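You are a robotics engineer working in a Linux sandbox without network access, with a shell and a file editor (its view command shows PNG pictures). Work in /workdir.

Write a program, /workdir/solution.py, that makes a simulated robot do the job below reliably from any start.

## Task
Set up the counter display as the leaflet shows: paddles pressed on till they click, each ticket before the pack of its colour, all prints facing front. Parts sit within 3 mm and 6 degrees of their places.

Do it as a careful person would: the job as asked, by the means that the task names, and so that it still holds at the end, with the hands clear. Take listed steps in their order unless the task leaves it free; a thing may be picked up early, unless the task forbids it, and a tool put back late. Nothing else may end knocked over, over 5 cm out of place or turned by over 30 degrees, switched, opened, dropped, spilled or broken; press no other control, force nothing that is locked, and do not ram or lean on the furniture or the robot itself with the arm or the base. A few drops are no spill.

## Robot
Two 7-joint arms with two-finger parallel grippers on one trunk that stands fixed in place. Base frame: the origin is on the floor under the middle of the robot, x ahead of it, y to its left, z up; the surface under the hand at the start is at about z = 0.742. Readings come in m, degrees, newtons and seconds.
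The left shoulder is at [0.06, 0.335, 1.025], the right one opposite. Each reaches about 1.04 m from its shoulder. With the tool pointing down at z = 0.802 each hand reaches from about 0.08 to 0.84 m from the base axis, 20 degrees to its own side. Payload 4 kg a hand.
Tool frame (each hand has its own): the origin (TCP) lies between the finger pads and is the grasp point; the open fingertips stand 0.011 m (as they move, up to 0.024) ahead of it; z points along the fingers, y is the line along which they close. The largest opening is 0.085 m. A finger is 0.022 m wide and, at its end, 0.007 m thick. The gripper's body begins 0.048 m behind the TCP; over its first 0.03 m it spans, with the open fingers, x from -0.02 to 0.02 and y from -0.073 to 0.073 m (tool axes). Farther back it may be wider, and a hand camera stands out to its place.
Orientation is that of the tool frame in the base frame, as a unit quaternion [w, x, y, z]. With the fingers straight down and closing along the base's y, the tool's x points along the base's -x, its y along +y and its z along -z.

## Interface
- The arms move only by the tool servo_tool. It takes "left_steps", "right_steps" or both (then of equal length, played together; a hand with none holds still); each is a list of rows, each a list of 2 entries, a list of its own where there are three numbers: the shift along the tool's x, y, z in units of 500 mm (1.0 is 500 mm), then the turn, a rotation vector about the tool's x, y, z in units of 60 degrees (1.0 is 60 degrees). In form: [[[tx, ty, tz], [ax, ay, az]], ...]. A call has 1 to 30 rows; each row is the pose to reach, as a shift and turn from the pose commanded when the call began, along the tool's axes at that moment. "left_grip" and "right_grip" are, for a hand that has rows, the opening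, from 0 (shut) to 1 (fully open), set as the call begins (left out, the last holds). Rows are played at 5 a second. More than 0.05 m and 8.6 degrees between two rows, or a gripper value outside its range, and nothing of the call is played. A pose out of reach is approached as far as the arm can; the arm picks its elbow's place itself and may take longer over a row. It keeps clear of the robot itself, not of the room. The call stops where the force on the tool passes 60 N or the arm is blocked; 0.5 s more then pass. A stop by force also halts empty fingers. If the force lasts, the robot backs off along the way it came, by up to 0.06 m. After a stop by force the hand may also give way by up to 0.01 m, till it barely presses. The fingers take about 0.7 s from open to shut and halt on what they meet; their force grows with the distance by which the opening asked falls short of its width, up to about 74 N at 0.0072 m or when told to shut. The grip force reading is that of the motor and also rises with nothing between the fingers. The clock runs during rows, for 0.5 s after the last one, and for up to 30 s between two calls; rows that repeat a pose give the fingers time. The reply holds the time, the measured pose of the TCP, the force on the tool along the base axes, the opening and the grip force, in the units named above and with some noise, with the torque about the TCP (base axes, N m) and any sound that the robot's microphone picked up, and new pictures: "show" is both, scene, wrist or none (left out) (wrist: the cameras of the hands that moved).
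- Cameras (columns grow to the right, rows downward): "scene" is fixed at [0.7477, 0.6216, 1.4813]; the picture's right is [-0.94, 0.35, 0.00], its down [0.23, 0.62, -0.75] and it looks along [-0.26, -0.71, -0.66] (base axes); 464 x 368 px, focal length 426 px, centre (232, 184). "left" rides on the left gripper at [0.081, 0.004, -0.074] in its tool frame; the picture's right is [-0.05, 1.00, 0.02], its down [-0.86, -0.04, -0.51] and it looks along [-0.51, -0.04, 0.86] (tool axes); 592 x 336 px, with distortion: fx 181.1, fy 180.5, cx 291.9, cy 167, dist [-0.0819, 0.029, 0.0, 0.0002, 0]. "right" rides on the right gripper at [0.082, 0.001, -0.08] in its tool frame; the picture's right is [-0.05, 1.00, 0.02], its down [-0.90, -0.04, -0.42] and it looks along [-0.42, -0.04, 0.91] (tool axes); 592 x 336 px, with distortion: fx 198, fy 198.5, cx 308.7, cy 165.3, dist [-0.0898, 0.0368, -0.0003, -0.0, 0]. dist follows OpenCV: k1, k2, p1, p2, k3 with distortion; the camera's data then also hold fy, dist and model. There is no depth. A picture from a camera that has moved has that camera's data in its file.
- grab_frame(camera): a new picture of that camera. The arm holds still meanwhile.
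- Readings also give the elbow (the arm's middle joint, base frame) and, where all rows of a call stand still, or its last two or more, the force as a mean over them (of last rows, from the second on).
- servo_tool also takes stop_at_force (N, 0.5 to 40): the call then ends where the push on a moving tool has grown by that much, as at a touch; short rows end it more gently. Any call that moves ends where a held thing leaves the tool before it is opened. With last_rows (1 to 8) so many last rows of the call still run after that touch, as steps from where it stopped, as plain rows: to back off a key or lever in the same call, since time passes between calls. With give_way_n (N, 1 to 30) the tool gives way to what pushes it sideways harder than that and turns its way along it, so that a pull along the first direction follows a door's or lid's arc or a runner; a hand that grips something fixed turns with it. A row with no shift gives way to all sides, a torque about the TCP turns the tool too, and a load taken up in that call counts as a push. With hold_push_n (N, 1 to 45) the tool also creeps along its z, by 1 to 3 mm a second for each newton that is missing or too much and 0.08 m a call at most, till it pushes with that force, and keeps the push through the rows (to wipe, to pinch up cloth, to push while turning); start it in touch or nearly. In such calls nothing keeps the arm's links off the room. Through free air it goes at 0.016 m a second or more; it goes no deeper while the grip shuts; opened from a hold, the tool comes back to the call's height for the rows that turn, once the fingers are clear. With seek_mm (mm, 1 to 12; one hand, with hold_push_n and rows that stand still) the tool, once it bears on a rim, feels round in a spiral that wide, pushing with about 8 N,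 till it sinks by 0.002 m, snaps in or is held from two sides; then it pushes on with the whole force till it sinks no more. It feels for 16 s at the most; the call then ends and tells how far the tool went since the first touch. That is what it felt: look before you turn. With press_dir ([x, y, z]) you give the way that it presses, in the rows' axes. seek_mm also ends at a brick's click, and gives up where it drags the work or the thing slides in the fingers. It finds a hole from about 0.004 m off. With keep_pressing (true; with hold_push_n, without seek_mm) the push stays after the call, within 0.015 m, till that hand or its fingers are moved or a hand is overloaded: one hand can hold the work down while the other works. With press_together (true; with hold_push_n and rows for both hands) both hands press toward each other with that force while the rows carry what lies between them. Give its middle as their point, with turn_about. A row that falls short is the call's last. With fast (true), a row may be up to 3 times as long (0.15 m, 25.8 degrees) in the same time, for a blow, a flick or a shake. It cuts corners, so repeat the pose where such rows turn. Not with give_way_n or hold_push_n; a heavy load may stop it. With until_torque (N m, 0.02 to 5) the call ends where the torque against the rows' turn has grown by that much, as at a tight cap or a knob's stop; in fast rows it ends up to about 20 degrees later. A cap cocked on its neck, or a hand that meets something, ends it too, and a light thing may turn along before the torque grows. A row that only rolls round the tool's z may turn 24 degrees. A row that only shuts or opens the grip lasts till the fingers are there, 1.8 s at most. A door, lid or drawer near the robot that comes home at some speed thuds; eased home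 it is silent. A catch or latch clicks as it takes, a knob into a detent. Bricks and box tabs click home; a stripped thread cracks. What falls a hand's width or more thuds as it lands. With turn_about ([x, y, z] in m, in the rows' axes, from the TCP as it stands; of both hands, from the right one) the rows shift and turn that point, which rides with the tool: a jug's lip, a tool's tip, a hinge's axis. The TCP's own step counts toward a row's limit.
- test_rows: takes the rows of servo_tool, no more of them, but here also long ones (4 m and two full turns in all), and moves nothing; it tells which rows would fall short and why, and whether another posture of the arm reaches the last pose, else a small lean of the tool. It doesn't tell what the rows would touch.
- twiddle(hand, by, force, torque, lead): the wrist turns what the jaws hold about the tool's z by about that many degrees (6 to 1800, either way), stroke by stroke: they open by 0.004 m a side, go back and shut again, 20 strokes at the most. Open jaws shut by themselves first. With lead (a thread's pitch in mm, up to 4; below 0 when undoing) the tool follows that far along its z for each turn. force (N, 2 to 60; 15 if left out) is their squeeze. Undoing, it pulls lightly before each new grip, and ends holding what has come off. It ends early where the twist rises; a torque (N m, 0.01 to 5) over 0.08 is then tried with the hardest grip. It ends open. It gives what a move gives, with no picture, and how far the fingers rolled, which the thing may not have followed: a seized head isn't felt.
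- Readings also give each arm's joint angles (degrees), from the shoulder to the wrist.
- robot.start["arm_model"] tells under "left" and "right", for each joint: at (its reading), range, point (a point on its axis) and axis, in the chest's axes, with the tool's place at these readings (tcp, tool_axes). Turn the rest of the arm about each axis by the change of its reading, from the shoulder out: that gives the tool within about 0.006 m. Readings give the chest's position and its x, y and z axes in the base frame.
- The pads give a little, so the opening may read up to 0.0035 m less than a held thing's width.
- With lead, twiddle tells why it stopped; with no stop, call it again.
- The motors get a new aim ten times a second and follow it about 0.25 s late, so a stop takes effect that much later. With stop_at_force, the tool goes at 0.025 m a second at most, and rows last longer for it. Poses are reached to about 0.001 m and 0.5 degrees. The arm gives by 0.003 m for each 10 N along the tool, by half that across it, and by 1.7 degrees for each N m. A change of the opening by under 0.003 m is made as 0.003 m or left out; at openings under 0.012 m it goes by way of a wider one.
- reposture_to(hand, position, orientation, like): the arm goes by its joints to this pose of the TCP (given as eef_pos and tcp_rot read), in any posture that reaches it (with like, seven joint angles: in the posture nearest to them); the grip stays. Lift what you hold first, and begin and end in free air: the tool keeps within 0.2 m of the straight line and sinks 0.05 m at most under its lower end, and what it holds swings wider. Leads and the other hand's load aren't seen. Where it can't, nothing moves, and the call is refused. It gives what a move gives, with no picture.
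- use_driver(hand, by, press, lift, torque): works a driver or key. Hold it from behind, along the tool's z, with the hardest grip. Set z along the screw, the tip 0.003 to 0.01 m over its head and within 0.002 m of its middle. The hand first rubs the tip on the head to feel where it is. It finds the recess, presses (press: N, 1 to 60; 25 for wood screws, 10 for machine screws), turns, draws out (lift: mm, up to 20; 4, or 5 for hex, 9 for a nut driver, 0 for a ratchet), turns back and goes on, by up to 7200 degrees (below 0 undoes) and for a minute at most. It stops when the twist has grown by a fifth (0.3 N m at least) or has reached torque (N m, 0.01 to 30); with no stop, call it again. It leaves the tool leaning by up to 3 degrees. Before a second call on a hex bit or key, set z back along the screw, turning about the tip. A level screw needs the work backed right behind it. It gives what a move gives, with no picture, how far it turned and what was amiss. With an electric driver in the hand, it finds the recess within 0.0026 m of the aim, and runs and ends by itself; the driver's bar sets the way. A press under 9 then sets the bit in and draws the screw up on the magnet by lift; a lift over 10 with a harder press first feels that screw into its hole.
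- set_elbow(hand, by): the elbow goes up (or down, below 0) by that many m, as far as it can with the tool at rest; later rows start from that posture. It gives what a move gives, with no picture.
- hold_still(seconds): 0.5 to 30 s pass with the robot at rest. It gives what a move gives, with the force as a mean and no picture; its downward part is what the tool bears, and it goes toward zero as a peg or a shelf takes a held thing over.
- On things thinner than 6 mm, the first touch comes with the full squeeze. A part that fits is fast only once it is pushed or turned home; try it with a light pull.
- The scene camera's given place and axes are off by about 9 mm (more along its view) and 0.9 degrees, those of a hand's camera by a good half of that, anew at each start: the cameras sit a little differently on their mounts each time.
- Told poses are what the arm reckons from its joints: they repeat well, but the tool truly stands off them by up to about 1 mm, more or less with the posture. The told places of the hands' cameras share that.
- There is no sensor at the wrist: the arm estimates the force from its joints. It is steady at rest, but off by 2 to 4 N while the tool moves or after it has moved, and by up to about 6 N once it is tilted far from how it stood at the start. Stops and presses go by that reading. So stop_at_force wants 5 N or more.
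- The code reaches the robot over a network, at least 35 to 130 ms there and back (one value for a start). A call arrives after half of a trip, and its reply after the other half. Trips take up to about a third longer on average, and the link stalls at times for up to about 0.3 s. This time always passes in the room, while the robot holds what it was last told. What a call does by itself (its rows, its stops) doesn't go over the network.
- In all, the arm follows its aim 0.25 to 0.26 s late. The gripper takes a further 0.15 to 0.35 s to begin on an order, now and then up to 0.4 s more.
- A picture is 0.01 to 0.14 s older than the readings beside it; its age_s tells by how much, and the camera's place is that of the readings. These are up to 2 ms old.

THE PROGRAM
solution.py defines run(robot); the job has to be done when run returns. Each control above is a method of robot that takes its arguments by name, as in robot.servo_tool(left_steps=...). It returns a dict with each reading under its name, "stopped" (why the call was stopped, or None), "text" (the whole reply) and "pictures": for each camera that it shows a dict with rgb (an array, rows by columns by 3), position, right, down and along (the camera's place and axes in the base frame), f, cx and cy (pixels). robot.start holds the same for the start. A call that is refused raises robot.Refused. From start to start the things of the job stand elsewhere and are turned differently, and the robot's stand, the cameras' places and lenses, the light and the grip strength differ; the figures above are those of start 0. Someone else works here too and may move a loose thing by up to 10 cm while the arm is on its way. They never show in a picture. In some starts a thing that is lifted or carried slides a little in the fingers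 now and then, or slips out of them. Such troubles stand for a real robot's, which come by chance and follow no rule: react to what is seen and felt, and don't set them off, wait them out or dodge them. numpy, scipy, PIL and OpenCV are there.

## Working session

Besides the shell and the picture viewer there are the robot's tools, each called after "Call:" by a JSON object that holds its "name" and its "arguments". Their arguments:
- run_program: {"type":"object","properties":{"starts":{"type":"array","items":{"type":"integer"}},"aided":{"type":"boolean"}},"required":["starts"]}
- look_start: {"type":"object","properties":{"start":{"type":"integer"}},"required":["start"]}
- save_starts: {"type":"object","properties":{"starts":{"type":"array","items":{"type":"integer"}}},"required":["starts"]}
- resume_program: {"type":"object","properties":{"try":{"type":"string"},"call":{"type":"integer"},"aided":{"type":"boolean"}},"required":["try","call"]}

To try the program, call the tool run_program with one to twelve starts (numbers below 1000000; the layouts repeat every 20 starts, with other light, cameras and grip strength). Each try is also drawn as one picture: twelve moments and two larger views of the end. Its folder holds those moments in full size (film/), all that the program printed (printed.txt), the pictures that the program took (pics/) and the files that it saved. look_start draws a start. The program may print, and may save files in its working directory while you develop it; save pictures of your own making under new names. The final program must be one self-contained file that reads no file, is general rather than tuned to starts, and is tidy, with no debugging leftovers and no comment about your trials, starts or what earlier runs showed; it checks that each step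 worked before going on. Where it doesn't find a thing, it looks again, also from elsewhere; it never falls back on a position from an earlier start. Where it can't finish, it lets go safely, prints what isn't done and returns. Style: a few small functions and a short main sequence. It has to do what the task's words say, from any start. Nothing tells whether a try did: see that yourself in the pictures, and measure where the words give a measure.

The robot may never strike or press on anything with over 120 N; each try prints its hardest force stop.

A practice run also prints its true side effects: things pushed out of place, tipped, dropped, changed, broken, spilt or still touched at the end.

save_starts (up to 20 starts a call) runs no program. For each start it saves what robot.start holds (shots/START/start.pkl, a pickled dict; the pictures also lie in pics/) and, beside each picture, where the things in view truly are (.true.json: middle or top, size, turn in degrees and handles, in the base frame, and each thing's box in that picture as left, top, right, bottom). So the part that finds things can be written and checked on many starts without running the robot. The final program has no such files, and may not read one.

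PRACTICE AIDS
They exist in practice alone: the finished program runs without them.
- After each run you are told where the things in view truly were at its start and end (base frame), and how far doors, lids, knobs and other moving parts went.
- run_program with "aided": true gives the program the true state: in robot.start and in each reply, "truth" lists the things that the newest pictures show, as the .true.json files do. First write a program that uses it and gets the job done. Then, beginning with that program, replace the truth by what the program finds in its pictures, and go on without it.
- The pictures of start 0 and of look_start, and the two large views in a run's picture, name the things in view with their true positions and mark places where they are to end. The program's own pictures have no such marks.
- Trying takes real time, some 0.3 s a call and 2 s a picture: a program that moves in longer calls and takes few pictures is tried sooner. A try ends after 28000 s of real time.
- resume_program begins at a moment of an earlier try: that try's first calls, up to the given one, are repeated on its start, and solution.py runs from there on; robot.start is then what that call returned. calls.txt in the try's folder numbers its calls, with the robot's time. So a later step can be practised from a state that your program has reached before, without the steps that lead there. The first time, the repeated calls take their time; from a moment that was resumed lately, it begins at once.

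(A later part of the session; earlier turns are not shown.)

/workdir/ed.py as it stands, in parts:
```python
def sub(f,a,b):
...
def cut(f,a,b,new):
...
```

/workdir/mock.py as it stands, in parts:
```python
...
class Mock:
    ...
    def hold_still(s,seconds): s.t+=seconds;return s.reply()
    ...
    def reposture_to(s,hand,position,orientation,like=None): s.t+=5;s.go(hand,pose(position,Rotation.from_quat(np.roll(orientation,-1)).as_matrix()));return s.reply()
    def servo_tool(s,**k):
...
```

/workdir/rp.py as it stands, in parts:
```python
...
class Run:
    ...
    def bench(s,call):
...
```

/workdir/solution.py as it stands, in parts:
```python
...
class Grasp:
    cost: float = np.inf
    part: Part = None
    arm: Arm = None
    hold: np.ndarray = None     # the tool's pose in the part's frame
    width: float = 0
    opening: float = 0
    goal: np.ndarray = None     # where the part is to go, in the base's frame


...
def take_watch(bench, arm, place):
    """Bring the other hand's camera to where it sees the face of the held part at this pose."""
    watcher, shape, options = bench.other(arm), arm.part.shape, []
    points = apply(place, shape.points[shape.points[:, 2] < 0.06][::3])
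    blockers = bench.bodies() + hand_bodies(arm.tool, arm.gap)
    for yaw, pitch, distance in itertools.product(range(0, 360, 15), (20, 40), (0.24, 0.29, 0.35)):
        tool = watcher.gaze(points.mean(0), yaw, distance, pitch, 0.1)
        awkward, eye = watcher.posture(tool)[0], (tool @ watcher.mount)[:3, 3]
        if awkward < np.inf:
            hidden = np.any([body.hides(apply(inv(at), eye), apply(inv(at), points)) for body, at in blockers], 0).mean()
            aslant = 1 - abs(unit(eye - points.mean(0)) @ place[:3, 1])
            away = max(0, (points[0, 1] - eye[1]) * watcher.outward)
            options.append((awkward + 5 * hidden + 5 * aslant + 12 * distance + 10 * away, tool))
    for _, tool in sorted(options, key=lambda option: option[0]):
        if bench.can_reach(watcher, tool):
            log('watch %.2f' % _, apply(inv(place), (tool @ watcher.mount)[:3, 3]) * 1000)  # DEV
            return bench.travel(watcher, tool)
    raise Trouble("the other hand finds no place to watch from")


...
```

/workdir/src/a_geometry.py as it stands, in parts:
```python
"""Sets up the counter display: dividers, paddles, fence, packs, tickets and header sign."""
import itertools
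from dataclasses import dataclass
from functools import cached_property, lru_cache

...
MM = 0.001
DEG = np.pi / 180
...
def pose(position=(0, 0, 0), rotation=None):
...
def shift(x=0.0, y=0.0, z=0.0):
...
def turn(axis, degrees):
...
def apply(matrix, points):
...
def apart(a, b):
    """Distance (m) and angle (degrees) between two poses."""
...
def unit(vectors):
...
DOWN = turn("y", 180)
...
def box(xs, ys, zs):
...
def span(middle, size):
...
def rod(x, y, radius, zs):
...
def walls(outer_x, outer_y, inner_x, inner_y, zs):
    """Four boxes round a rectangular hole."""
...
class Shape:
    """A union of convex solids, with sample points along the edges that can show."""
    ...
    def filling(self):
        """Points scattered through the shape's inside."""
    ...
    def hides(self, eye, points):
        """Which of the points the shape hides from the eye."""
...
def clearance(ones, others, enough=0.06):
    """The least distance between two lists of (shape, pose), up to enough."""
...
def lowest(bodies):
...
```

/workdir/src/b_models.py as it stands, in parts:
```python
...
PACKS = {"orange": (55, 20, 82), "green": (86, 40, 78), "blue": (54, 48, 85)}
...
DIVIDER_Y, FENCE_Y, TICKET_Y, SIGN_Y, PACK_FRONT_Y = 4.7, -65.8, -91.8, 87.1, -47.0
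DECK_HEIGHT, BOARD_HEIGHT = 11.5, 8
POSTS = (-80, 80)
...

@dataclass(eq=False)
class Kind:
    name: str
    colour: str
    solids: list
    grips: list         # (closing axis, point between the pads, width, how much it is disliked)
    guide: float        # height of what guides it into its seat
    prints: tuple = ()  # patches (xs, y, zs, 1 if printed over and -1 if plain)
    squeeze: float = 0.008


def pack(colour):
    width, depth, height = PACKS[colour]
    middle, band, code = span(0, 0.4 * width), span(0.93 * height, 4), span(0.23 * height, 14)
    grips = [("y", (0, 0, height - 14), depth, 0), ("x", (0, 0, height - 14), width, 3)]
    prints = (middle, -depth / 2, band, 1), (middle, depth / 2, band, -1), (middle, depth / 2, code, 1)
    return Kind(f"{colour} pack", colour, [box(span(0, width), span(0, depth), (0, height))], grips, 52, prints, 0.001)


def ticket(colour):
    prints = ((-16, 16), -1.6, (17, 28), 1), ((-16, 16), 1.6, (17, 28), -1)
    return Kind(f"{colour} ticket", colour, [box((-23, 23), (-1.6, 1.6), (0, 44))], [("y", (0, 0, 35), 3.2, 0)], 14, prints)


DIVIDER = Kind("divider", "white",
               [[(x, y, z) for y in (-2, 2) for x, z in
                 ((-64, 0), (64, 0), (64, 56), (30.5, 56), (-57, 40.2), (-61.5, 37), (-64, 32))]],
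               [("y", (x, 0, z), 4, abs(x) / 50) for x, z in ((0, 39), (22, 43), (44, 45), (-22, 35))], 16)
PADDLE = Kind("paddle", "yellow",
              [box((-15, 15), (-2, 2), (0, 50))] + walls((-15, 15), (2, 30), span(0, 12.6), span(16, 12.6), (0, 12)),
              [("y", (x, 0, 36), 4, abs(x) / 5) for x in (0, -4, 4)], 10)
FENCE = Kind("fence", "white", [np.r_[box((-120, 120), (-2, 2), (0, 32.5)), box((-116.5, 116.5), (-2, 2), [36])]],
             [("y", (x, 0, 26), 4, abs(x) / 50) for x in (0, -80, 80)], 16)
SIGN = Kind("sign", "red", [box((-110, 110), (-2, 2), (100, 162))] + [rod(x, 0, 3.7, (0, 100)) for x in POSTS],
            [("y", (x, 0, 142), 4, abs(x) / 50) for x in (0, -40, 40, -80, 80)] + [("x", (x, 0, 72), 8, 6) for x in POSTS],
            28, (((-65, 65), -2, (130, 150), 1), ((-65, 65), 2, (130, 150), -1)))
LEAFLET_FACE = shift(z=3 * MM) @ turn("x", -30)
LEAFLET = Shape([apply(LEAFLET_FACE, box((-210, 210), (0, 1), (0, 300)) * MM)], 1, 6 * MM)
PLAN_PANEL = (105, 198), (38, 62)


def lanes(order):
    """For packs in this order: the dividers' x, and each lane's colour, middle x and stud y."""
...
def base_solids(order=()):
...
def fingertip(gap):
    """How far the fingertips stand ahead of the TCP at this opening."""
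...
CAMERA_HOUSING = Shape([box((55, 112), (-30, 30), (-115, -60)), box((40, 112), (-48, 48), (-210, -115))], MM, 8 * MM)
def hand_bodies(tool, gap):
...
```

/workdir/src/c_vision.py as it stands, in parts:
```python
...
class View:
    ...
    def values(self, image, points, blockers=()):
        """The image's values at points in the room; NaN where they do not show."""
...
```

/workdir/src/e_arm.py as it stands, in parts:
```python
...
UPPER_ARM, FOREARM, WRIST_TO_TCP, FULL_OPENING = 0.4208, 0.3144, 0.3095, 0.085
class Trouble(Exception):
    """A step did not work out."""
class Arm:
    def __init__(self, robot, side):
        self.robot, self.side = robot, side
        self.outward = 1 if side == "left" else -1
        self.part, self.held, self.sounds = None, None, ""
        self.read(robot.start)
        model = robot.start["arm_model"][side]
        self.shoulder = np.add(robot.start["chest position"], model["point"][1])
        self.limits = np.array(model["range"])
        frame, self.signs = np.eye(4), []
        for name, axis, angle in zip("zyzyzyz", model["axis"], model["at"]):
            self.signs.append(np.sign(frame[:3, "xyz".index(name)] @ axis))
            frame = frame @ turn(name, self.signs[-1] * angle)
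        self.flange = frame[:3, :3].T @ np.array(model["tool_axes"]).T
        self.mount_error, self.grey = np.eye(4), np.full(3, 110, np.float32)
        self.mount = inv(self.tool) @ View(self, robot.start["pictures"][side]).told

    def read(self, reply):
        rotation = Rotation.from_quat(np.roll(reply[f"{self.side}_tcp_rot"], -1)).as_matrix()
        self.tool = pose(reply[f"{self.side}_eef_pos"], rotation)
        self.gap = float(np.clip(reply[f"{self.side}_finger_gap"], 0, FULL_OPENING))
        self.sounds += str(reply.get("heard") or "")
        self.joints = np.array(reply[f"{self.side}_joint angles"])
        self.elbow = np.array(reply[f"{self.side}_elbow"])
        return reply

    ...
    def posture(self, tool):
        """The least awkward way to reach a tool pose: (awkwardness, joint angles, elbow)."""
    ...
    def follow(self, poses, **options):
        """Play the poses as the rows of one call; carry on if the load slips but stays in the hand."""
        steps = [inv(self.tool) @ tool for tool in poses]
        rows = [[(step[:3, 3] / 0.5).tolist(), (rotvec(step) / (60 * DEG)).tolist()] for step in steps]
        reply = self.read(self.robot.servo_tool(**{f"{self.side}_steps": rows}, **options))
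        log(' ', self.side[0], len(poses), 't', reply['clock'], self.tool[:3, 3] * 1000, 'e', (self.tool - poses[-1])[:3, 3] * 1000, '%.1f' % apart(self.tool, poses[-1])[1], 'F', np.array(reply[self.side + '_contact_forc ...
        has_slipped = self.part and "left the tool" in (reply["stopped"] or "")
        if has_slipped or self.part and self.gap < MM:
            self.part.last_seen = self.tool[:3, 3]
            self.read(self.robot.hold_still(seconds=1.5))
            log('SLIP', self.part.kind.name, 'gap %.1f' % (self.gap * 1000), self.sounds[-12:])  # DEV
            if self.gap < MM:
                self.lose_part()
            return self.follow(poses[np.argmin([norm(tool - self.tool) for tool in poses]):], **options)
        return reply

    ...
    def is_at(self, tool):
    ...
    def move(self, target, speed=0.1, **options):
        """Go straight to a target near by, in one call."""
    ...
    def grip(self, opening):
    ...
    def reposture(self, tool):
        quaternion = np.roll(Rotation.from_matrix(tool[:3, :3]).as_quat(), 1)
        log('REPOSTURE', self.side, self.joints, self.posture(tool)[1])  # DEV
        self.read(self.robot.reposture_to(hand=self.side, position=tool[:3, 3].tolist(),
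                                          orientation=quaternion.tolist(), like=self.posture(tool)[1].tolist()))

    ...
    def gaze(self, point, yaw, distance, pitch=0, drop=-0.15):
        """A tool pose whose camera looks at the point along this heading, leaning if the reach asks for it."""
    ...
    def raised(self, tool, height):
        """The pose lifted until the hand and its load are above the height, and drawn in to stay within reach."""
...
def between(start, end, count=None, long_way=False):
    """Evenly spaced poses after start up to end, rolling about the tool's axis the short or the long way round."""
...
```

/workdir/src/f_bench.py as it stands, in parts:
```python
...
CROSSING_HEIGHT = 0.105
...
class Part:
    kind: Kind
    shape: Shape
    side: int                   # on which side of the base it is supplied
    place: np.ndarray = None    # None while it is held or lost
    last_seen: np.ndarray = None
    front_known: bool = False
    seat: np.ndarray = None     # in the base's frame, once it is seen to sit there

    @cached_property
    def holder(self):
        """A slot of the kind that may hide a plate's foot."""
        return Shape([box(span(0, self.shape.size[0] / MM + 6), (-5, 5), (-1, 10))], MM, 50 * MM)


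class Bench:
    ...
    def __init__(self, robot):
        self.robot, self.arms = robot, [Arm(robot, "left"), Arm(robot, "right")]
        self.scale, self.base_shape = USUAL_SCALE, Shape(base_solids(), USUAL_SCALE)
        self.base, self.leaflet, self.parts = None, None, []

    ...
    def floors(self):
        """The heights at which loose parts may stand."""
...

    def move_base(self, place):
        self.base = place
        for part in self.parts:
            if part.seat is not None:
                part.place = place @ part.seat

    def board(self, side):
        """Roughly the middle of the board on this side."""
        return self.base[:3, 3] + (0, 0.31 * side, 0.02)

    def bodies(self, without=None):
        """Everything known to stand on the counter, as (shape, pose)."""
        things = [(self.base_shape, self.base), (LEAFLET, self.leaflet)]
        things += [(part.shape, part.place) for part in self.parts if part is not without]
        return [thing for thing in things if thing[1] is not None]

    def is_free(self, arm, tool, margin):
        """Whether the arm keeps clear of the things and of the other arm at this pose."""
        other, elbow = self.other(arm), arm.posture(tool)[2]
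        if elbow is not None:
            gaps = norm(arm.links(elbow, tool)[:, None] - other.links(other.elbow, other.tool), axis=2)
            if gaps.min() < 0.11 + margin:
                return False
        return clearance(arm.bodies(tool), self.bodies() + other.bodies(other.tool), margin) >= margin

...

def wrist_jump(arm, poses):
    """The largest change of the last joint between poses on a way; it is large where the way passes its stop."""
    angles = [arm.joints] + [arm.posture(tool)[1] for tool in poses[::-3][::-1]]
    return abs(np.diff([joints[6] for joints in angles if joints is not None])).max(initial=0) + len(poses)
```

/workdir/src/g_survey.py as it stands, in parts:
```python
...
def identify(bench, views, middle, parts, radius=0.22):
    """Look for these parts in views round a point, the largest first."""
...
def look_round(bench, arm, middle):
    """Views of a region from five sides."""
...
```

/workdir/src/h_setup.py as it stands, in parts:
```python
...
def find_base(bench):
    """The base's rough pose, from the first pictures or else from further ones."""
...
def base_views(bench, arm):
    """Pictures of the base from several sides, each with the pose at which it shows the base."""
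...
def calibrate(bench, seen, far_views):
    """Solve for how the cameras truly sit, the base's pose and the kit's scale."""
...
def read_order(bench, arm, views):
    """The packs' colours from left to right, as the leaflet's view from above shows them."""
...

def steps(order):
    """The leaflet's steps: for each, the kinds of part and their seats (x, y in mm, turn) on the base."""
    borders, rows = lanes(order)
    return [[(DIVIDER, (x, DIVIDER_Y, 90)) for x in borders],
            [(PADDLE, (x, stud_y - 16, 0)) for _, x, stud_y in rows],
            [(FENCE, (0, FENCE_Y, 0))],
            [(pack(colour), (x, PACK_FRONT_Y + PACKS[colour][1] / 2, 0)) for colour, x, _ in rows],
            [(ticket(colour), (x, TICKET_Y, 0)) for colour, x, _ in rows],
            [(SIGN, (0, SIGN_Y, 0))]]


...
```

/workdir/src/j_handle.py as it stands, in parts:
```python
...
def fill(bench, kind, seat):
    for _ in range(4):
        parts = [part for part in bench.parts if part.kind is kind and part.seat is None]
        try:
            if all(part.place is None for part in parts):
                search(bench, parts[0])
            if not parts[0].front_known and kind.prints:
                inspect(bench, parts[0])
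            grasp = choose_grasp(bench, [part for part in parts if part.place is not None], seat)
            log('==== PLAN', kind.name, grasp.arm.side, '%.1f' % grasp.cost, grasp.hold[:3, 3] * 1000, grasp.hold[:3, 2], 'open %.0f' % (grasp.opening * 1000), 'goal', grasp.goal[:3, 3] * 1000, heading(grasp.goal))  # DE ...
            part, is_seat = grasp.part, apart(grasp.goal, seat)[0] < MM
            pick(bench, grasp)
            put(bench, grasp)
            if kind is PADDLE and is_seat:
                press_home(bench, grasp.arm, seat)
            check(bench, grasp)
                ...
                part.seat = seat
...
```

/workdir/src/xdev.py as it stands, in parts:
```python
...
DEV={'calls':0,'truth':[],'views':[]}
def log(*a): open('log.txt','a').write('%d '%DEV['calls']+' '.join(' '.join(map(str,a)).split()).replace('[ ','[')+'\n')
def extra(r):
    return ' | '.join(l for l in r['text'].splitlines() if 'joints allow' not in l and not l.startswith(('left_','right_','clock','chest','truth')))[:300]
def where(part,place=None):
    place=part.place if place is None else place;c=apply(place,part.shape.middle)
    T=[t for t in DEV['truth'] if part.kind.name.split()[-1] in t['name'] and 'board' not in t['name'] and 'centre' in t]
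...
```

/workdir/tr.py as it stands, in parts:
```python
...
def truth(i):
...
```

View /workdir/runs/014_start6/film.png

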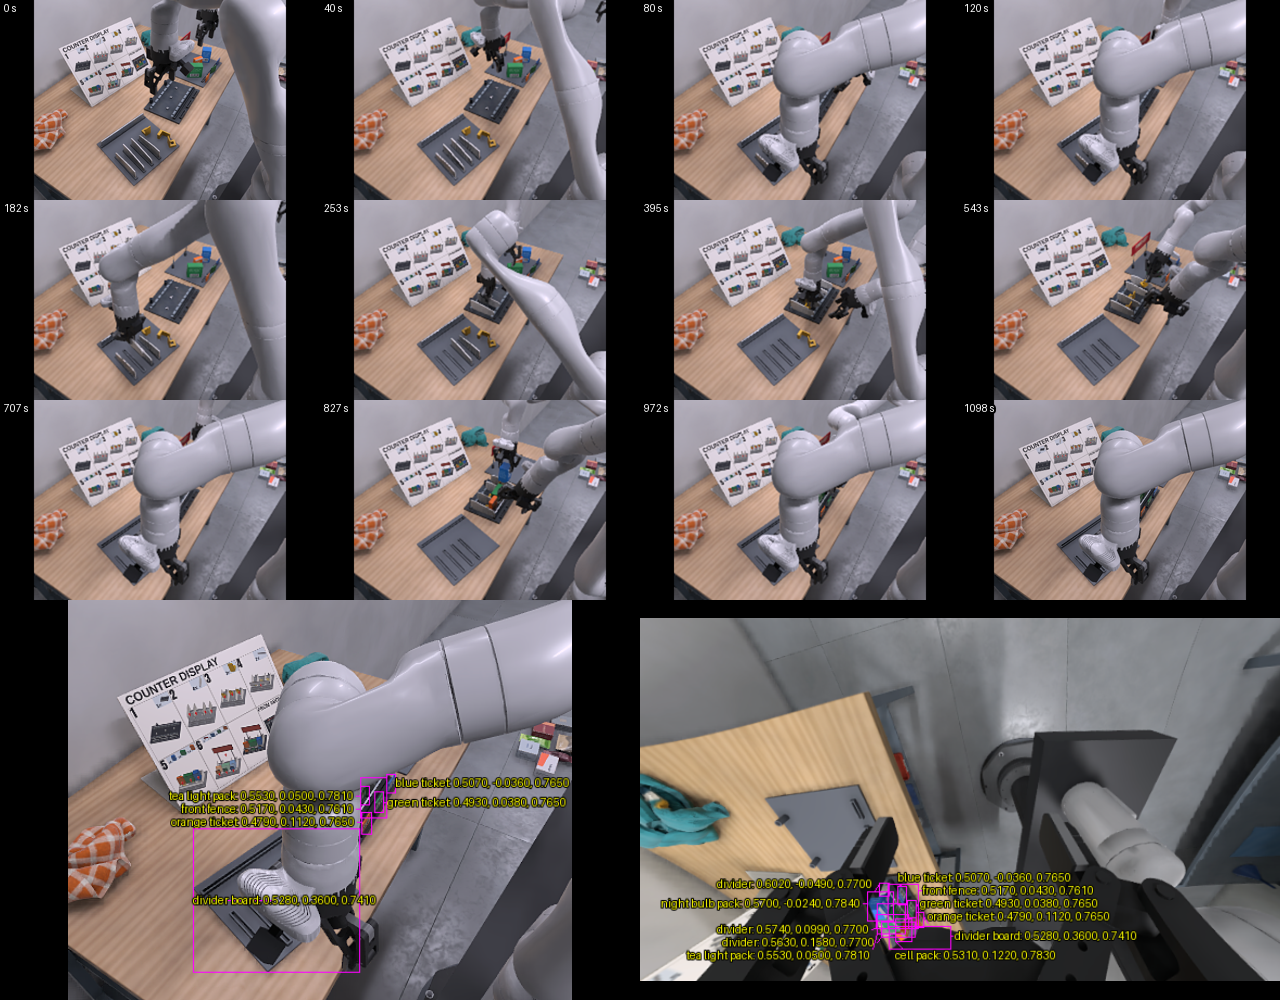

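```bash
cd /workdir && cp -r src src_v3
cat > /tmp/e1.py <<'E'
from ed import *
# ---- models
cut('b_models.py','@dataclass(eq=False)\nclass Kind','LEAFLET_FACE =','''@dataclass(eq=False)
class Kind:
    name: str
    colour: str
    solids: list
    grips: list         # (closing axis, point between the pads, width)
    guide: float        # height of what guides it into its seat
    prints: tuple = ()  # patches (xs, y, zs, 1 if printed over and -1 if plain)
    is_soft: bool = False


def pack(colour):
    width, depth, height = PACKS[colour]
    middle, band, code = span(0, 0.4 * width), span(0.93 * height, 4), span(0.23 * height, 14)
    grips = [(axis, (0, 0, z), size) for axis, size in (("y", depth), ("x", width)) for z in (height - 14, 14)]
    grips += [(axis, (side * (width / 2 - 14), 0, height / 2), size)
              for axis, size in (("y", depth), ("z", height)) for side in (-1, 1)]
    prints = (middle, -depth / 2, band, 1), (middle, depth / 2, band, -1), (middle, depth / 2, code, 1)
    return Kind(f"{colour} pack", colour, [box(span(0, width), span(0, depth), (0, height))], grips, 52, prints, True)


def ticket(colour):
    prints = ((-16, 16), -1.6, (17, 28), 1), ((-16, 16), 1.6, (17, 28), -1)
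    grips = [("y", (0, 0, 35), 3.2), ("y", (0, 0, 9), 3.2), ("x", (0, 0, 16), 46), ("z", (0, 0, 22), 44)]
    return Kind(f"{colour} ticket", colour, [box((-23, 23), (-1.6, 1.6), (0, 44))], grips, 14, prints)


DIVIDER = Kind("divider", "white",
               [[(x, y, z) for y in (-2, 2) for x, z in
                 ((-64, 0), (64, 0), (64, 56), (30.5, 56), (-57, 40.2), (-61.5, 37), (-64, 32))]],
               [("y", (x, 0, z), 4) for x, z in ((0, 39), (22, 43), (48, 44), (-22, 35), (-48, 20), (0, 12), (48, 12))]
               + [("z", (44, 0, 28), 56)], 16)
PADDLE = Kind("paddle", "yellow",
              [box((-15, 15), (-2, 2), (0, 50))] + walls((-15, 15), (2, 30), span(0, 12.6), span(16, 12.6), (0, 12)),
              [("y", (0, 0, 36), 4), ("y", (0, 14, 6), 32), ("x", (0, 0, 36), 30), ("x", (0, 14, 6), 30)], 10)
FENCE = Kind("fence", "white", [np.r_[box((-120, 120), (-2, 2), (0, 32.5)), box((-116.5, 116.5), (-2, 2), [36])]],
             [(axis, (x, 0, 18), width) for axis, width in (("y", 4), ("z", 36)) for x in (0, -45, 45, -90, 90)], 16)
SIGN = Kind("sign", "red", [box((-110, 110), (-2, 2), (100, 162))] + [rod(x, 0, 3.7, (0, 100)) for x in POSTS],
            [("y", (x, 0, 142), 4) for x in (0, -45, 45, -90, 90)] + [("x", (x, 0, 72), 7.4) for x in POSTS]
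            + [("z", (x, 0, 131), 62) for x in (0, -45, 45)],
            28, (((-65, 65), -2, (130, 150), 1), ((-65, 65), 2, (130, 150), -1)))
''')
# ---- arm
sub('e_arm.py','self.part, self.held, self.sounds = None, None, ""','self.part, self.held, self.empty_gap, self.sounds = None, None, 0, ""')
cut('e_arm.py','    def read(self, reply):','        rotation = Rotation.from_quat(np.roll(reply','''    def call(self, control, **arguments):
        try:
            return self.read(getattr(self.robot, control)(**arguments))
        except self.robot.Refused as refusal:
            raise Trouble(f"a move of the {self.side} arm was refused: {refusal}") from refusal

    def read(self, reply):
''')
sub('e_arm.py','self.read(self.robot.servo_tool(**{f"{self.side}_steps": rows}, **options))','self.call("servo_tool", **{f"{self.side}_steps": rows}, **options)')
sub('e_arm.py','if has_slipped or self.part and self.gap < MM:','if has_slipped or self.part and self.gap < self.empty_gap:')
sub('e_arm.py','self.read(self.robot.hold_still(seconds=1.5))','self.call("hold_still", seconds=1.5)')
sub('e_arm.py','            if self.gap < MM:','            if self.gap < self.empty_gap:')
sub('e_arm.py','''        self.read(self.robot.reposture_to(hand=self.side, position=tool[:3, 3].tolist(),
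                                          orientation=quaternion.tolist(), like=self.posture(tool)[1].tolist()))''','''        if self.posture(tool)[1] is None:
            raise Trouble(f"the {self.side} arm cannot reach that far")
        self.call("reposture_to", hand=self.side, position=tool[:3, 3].tolist(), orientation=quaternion.tolist(),
                  like=self.posture(tool)[1].tolist())''')
# ---- bench
cut('f_bench.py','@dataclass(eq=False)\nclass Part','    @cached_property','''@dataclass(eq=False)
class Seat:
    kind: Kind
    goal: np.ndarray            # in the base's frame
    has_clicked: bool = False

    @property
    def goals(self):
        return [self.goal, self.goal @ turn("z", 180)] if self.kind is FENCE else [self.goal]


@dataclass(eq=False)
class Part:
    kind: Kind
    shape: Shape
    side: int                   # on which side of the base it is supplied
    place: np.ndarray = None    # None while it is held or lost
    last_seen: np.ndarray = None
    front_known: bool = False
    seat: Seat = None

''')
sub('f_bench.py','self.base, self.leaflet, self.parts = None, None, []','self.base, self.leaflet, self.parts, self.seats = None, None, [], []')
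cut('f_bench.py','    def move_base','    def board','''    def move_base(self, place):
        for part in self.parts:
            if part.seat:
                part.place = place @ inv(self.base) @ part.place
        self.base = place

    def open_seats(self):
        """The seats that are empty, or whose paddle has yet to click, in the leaflet's order."""
        filled = [part.seat for part in self.parts]
        return [seat for seat in self.seats if seat not in filled or seat.kind is PADDLE and not seat.has_clicked]

    def note(self, part, place):
        """Record where a part is, and in which seat if any."""
        part.place, part.seat = place, None
        if place is not None:
            part.last_seen, middle = apply(place, part.shape.middle), shift(*part.shape.middle)
            for seat in self.seats:
                for goal in seat.goals if seat.kind is part.kind else ():
                    distance, angle = apart(place @ middle, self.base @ goal @ middle)
                    if distance < (0.0028 if part.kind.is_soft else 0.005) and angle < 6:
                        part.seat = seat

''')
cut('f_bench.py','    def is_free','def wrist_jump','''    def elbow_room(self, arm, tool):
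        """How well the arm at this pose keeps clear of the other arm."""
        other, elbow = self.other(arm), arm.posture(tool)[2]
        links = arm.links(arm.elbow if elbow is None else elbow, tool)
        gaps = norm(links[:, None] - other.links(other.elbow, other.tool), axis=2)
        return min(gaps.min() - 0.11, clearance(arm.bodies(tool), other.bodies(other.tool), 0.03))

    def is_clear(self, arm, tool, margin):
        return clearance(arm.bodies(tool), self.bodies(), margin) >= margin

    def route(self, arm, target):
        """Three legs of poses to the target (up, across, down), or None."""
        if arm.posture(target)[1] is None:
            return None
        surveyed = self.leaflet is not None and all(part.last_seen is not None for part in self.parts)
        least = self.base[2, 3] + CROSSING_HEIGHT + (0 if surveyed else 0.1) if self.base is not None else 0.97
        room = min(0.015, self.elbow_room(arm, arm.tool) - 0.003)
        away = unit((arm.tool - self.other(arm).tool)[:2, 3])
        for height, aside in itertools.product(least + np.arange(0, 0.2, 0.035), (0, 0.1)):
            start, end = arm.raised(arm.tool, height), arm.raised(target, height)
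            via = arm.raised(shift(*aside * away) @ start, height)
            across = min((between(via, end, None, way) for way in (False, True)), key=lambda way: wrist_jump(arm, way))
            up, across, down = between(arm.tool, start), between(start, via) * bool(aside) + across, between(end, target)
            if (all(self.elbow_room(arm, tool) >= room for tool in down + up + across)
                    and all(self.is_clear(arm, tool, 0.018) for tool in across)):
                return up, across, down
        return None

    def can_reach(self, arm, tool):
        return self.elbow_room(arm, tool) >= 0.03 and self.is_clear(arm, tool, 0.03) and bool(self.route(arm, tool))

    def travel(self, arm, target, make_way=True):
        """Take the hand to the target over everything in between; an idle other hand makes way if need be."""
        if arm.is_at(target):
            return
        legs, other = self.route(arm, target), self.other(arm)
        if legs is None and make_way and not other.part:
            self.travel(other, other.parking, make_way=False)
            legs = self.route(arm, target)
        if legs is None:
            raise Trouble(f"the {arm.side} hand has no free way")
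        up, across, down = legs
        if not arm.is_at(up[-1]):
            arm.move(up[-1])
        while across and not arm.is_at(across[-1]):
            arm.follow(across[:20])
            across = across[20:] if arm.is_at(across[:20][-1]) else []
        if not arm.is_at(legs[1][-1]) or arm.room(arm.joints)[:7].min() < 7:
            high = self.base[2, 3] + 0.24 if self.base is not None else 1.0
            arm.move(arm.raised(arm.tool, high), 0.15)
            arm.reposture(arm.raised(target, high))
            arm.move(legs[1][-1], 0.15)
        arm.move(target)
        if not arm.is_at(target):
            raise Trouble(f"the {arm.side} hand was held up")

    def open_hand(self, arm, opening=FULL_OPENING):
        """Set the opening of an empty hand, clear above everything."""
        if abs(arm.gap - opening) > MM:
            self.travel(arm, arm.raised(arm.tool, self.base[2, 3] + CROSSING_HEIGHT))
            arm.grip(opening)

    def park(self, arm):
        """Take the empty hand out of the way, to its own side."""
        self.travel(arm, arm.parking)
        self.open_hand(arm)


''')
sub('e_arm.py','''        self.outward = 1 if side == "left" else -1
''','''        self.outward = 1 if side == "left" else -1
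        self.parking = shift(0.3, 0.5 * self.outward, 1.02) @ turn("z", -90 * self.outward) @ DOWN
''')
# ---- setup
cut('h_setup.py','def steps(order)',None,'''def seats(order, scale):
    """Every part's seat, in the order of the leaflet's steps."""
    borders, rows = lanes(order)
    places = ([(DIVIDER, x, DIVIDER_Y, 90) for x in borders[::-1]]
              + [(PADDLE, x, stud_y - 16, 0) for _, x, stud_y in rows[::-1]]
              + [(FENCE, 0, FENCE_Y, 0)]
              + [(pack(colour), x, PACK_FRONT_Y + PACKS[colour][1] / 2, 0) for colour, x, _ in rows]
              + [(ticket(colour), x, TICKET_Y, 0) for colour, x, _ in rows]
              + [(SIGN, 0, SIGN_Y, 0)])
    return [Seat(kind, shift(x * scale, y * scale) @ turn("z", yaw)) for kind, x, y, yaw in places]


def get_ready(bench):
    """Look over the counter, read the leaflet and find the parts."""
    bench.base = find_base(bench)
    seen, surveys = [], {}
    for arm in bench.arms:
        seen += base_views(bench, arm)
        surveys[arm.outward] = look_round(bench, arm, bench.board(arm.outward))
    calibrate(bench, seen, surveys[1] + surveys[-1])
    order = read_order(bench, bench.arms[1], [seen[0][0], surveys[1][0], surveys[-1][0]])
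    log('order', order)  # DEV
    bench.base_shape, bench.seats = Shape(base_solids(order), bench.scale), seats(order, bench.scale)
    shapes = {seat.kind: Shape(seat.kind.solids, bench.scale) for seat in bench.seats}
    bench.parts = [Part(seat.kind, shapes[seat.kind], -1 if seat.kind.prints else 1) for seat in bench.seats]
    for side, views in surveys.items():
        identify(bench, views, bench.board(side), [part for part in bench.parts if part.side == side])
''')
E
python /tmp/e1.py 2>&1 || PYTHONPATH=/workdir python /tmp/e1.py
cat > src/i_plan.py <<'E'


# ---------------------------------------------------------------- choosing grasps

STAND_OFF, WELL_BACK = shift(z=-0.055), shift(z=-0.13)
LEAST_PAD_AREA = 20     # square mm
HAND_OVER_COST = 5


@dataclass(eq=False)
class Grasp:
    cost: float
    hold: np.ndarray        # the tool's pose in the part's frame
    width: float
    style: tuple            # the same for grasps that differ only in depth
    arm: Arm = None
    openings: tuple = ()    # one for each place at which it has been tried

    def __lt__(self, other):
        return self.cost < other.cost

    def plus(self, cost, **changes):
        return replace(self, cost=self.cost + cost, **changes)

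    @property
    def wide(self):
        return min(self.width + 0.02, FULL_OPENING)


def pad_area(shape, hold, width):
    """How much of the pads lies on the part, in square mm."""
    pad = box(np.arange(-10, 11, 2), [0], fingertip(width) / MM - np.arange(0.5, 37)) * MM
    return 2 * min((shape.distance(apply(hold @ shift(y=y), pad)) < 0).sum() for y in span(0, width - MM))


@lru_cache(None)
def all_grasps(kind, shape):
    """The ways to hold a part, the firmest first."""
    grasps = []
    for (axis, point, width), tilt, depth in itertools.product(
            kind.grips, range(-180, 180, 15), (15, 10, 5, 1.5, -1.5, -5)):
        spot, width = np.multiply(point, shape.scale), width * shape.scale
        closing = {"x": turn("z", 90), "y": np.eye(4), "z": turn("x", 90)}[axis]
        hold = shift(*spot) @ closing @ turn("y", tilt) @ DOWN @ shift(z=depth * MM - fingertip(width))
        area = pad_area(shape, hold, width) if width < FULL_OPENING - 0.005 else 0
        if area > LEAST_PAD_AREA and clearance(hand_bodies(hold, width + 0.004)[:1], [(shape, np.eye(4))], MM) >= MM:
            cost = max(0, 500 / area - 1) + norm(spot - shape.filling.mean(0)) / 0.05 + 2 * (axis != "y")
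            grasps += [Grasp(cost, hold @ turn("z", flip), width, (axis, point, tilt, flip)) for flip in (0, 180)
                       if clearance([(CAMERA_HOUSING, hold @ turn("z", flip))], [(shape, np.eye(4))], 0.005) >= 0.005]
    return sorted(grasps)


def leaning(bench, part, place, grasp):
    lean = np.arccos(np.clip(-place[2, :3] @ grasp.hold[:3, 2], -1, 1)) / DEG
    return grasp.plus((lean / 30) ** 2 if lean < 80 else np.inf)


def reaching(bench, part, place, grasp):
    tool = place @ grasp.hold
    stations = tool, tool @ STAND_OFF, shift(z=part.kind.guide * MM + 0.03) @ tool
    return grasp.plus(sum(grasp.arm.posture(station)[0] for station in stations) / 3)


def fitting(bench, part, place, grasp):
    """The grasp with the opening that best suits the room there is at this place."""
    tool, bodies, options = place @ grasp.hold, bench.bodies(part), [grasp.plus(np.inf)]
    floor = min(lowest([(part.shape, place)]), bench.floors[0] + HOLDER_HEIGHT * bench.scale)
    if lowest(hand_bodies(tool, grasp.width)) > floor - 0.3 * MM:
        for spare in (0.006, 0.009, 0.013, 0.02):
            opening = min(grasp.width + spare, FULL_OPENING)
            hand = hand_bodies(tool, opening) + hand_bodies(tool @ STAND_OFF, opening) + hand_bodies(tool, grasp.width)
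            room = clearance(hand, bodies, 0.012)
            if room < -0.3 * MM:
                break
            cost = 0.008 / max(room, 0.5 * MM) + 0.012 / (opening - grasp.width) - 1.25
            options.append(grasp.plus(cost, openings=(*grasp.openings, opening)))
    return min(options)


def rerank(grasps, rate):
    """Grasps that come cheapest first, rated further only as far as needed, again cheapest first."""
    rated = []
    for grasp in grasps:
        while rated and not grasp < rated[0]:
            yield heapq.heappop(rated)
        grasp = rate(grasp)
        if grasp.cost < np.inf:
            heapq.heappush(rated, grasp)
    yield from sorted(rated)


def grasps_at(bench, part, arm, places, count):
    """The best few styles of grasp that this arm has for the part at all of these places."""
    grasps, best = (replace(grasp, arm=arm) for grasp in all_grasps(part.kind, part.shape)), {}
    for rate, place in itertools.product((leaning, reaching, fitting), places):
        grasps = rerank(grasps, partial(rate, bench, part, place))
    for grasp in grasps:
        best.setdefault(grasp.style, grasp)
        if len(best) == count:
            break
    return list(best.values())


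def can_share(one, two):
    """Whether two hands can hold the part at once, each coming and going freely."""
    if norm(apply(one.hold, (0, 0, -0.12)) - apply(two.hold, (0, 0, -0.12))) < 0.16:
        return False
    hands = [hand_bodies(grasp.hold, grasp.width) + hand_bodies(grasp.hold, grasp.wide)
             + hand_bodies(grasp.hold @ shift(z=-0.025), grasp.wide) for grasp in (one, two)]
    return clearance(*hands, 0.005) >= 0.005


def relay(bench, part, goal, limit):
    """The cheapest chain of grasps, hand to hand, that takes the part to the goal: (cost, grasps)."""
    takes, puts = ([grasp for arm in bench.arms for grasp in grasps_at(bench, part, arm, [place], 30)]
                   for place in (part.place, goal))
    pairs = [(take.cost + put.cost + HAND_OVER_COST * (1 + 1.5 * (take.arm is put.arm)), take, put)
             for take in takes for put in puts]
    middles = sorted({grasp.style: grasp for grasp in all_grasps(part.kind, part.shape)[::-1]
                      if grasp.style[2] % 45 == 0}.values())
    shares = lru_cache(None)(can_share)
    for cost, take, put in sorted(pair for pair in pairs if pair[0] < limit):
        if take.arm is not put.arm and shares(take, put):
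            return cost, [take, put]
        for middle in middles if take.arm is put.arm else ():
            if shares(take, middle) and shares(middle, put):
                return cost, [take, replace(middle, arm=bench.other(take.arm)), put]
    return np.inf, []


def plan(bench, parts, seat):
    """The easiest way to get one of the parts to the seat: (part, grasps, goal in the base's frame)."""
    least, best = np.inf, None
    for part, goal, arm in itertools.product(parts, seat.goals, bench.arms):
        for grasp in grasps_at(bench, part, arm, [part.place, bench.base @ goal], 1):
            if grasp.cost < least:
                least, best = grasp.cost, (part, [grasp], goal)
    for part, goal in itertools.product(parts, seat.goals):
        if least > 2 * HAND_OVER_COST:
            cost, grasps = relay(bench, part, bench.base @ goal, least)
            if cost < least:
                least, best = cost, (part, grasps, goal)
    if best is None:
        raise Trouble(f"there is no way to grasp the {seat.kind.name}")
    log('==== PLAN', seat.kind.name, '%.1f' % least, *['| %s %s %s %s' % (g.arm.side[0], g.style, g.hold[:3, 3] * 1000, np.multiply(g.openings, 1000)) for g in best[1]])  # DEV
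    return best


def meeting_place(bench, part, grasps):
    """A pose of the part, above the counter in front of the base, at which both arms can hold it."""
    options = []
    for rotation in Rotation.random(2000, random_state=0).as_matrix():
        place = pose(apply(bench.base, (0, -0.13, 0)), rotation) @ shift(*-part.shape.middle)
        ways = [rotation @ grasp.hold[:3, 2] for grasp in grasps]
        inward = sum(-way[1] * grasp.arm.outward for way, grasp in zip(ways, grasps))
        if inward > 0 and max(way[2] for way in ways) < 0.2:
            bodies = [(part.shape, place)] + [body for g in grasps for body in hand_bodies(place @ g.hold, g.wide)]
            place = shift(z=bench.base[2, 3] + CROSSING_HEIGHT - lowest(bodies)) @ place
            strain = sum(g.arm.posture(place @ g.hold @ back)[0] for g in grasps for back in (np.eye(4), WELL_BACK))
            options.append((strain / 2 - 3 * inward + 20 * apply(place, part.shape.middle)[2], place))
    for rise, (cost, place) in itertools.product((0, 0.06, 0.12), sorted(options, key=lambda option: option[0])[:15]):
        hands = [body for grasp in grasps for back in (np.eye(4), WELL_BACK)
                 for body in hand_bodies(shift(z=rise) @ place @ grasp.hold @ back, grasp.wide)]
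        if cost < np.inf and clearance(hands, bench.bodies(part), 0.02) >= 0.02:
            return shift(z=rise) @ place
    raise Trouble(f"the hands find no place to pass the {part.kind.name}")


def take_watch(bench, arm, place):
    """Bring the other hand's camera to where it sees the face of the held part at this pose."""
    watcher, shape, options = bench.other(arm), arm.part.shape, []
    points = apply(place, shape.points[shape.points[:, 2] < 0.06][::3])
    blockers = bench.bodies() + hand_bodies(arm.tool, arm.gap)
    for yaw, pitch, distance in itertools.product(range(0, 360, 15), (20, 40), (0.24, 0.29, 0.35)):
        tool = watcher.gaze(points.mean(0), yaw, distance, pitch, 0.1)
        awkward, eye = watcher.posture(tool)[0], (tool @ watcher.mount)[:3, 3]
        if awkward < np.inf:
            hidden = np.any([body.hides(apply(inv(at), eye), apply(inv(at), points)) for body, at in blockers], 0).mean()
            aslant = 1 - abs(unit(eye - points.mean(0)) @ place[:3, 1])
            away = max(0, (points[0, 1] - eye[1]) * watcher.outward)
            options.append((awkward + 5 * hidden + 5 * aslant + 12 * distance + 10 * away, tool))
    for _, tool in sorted(options, key=lambda option: option[0]):
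        if bench.can_reach(watcher, tool):
            log('watch %.2f' % _, apply(inv(place), (tool @ watcher.mount)[:3, 3]) * 1000)  # DEV
            return bench.travel(watcher, tool)
    raise Trouble("the other hand finds no place to watch from")
E
cat > /tmp/e2.py <<'E'
from ed import *
sub('a_geometry.py','import itertools\nfrom dataclasses import dataclass\nfrom functools import cached_property, lru_cache','import heapq\nimport itertools\nfrom dataclasses import dataclass, replace\nfrom functools import cached_property, lru_cache, partial')
sub('b_models.py','DECK_HEIGHT, BOARD_HEIGHT = 11.5, 8','DECK_HEIGHT, BOARD_HEIGHT, HOLDER_HEIGHT = 11.5, 8, 10')
E
PYTHONPATH=/workdir python /tmp/e2.py; python - <<'E'
import sys; sys.path.insert(0,'/workdir')
from tr import truth
for t in truth(0): print(t['name'],t['size'])
E
```

```text
blue ticket [0.044, 0.003, 0.042]
cell pack [0.052, 0.019, 0.078]
divider [0.004, 0.122, 0.053]
divider [0.004, 0.122, 0.053]
divider [0.004, 0.122, 0.053]
divider [0.004, 0.122, 0.053]
divider board [0.248, 0.248, 0.017]
front fence [0.229, 0.004, 0.034]
green ticket [0.044, 0.003, 0.042]
header sign [0.21, 0.008, 0.155]
night bulb pack [0.052, 0.046, 0.081]
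orange ticket [0.044, 0.003, 0.042]
paddle [0.029, 0.031, 0.048]
paddle [0.029, 0.031, 0.048]
paddle [0.029, 0.031, 0.048]
tea light pack [0.082, 0.038, 0.074]
```

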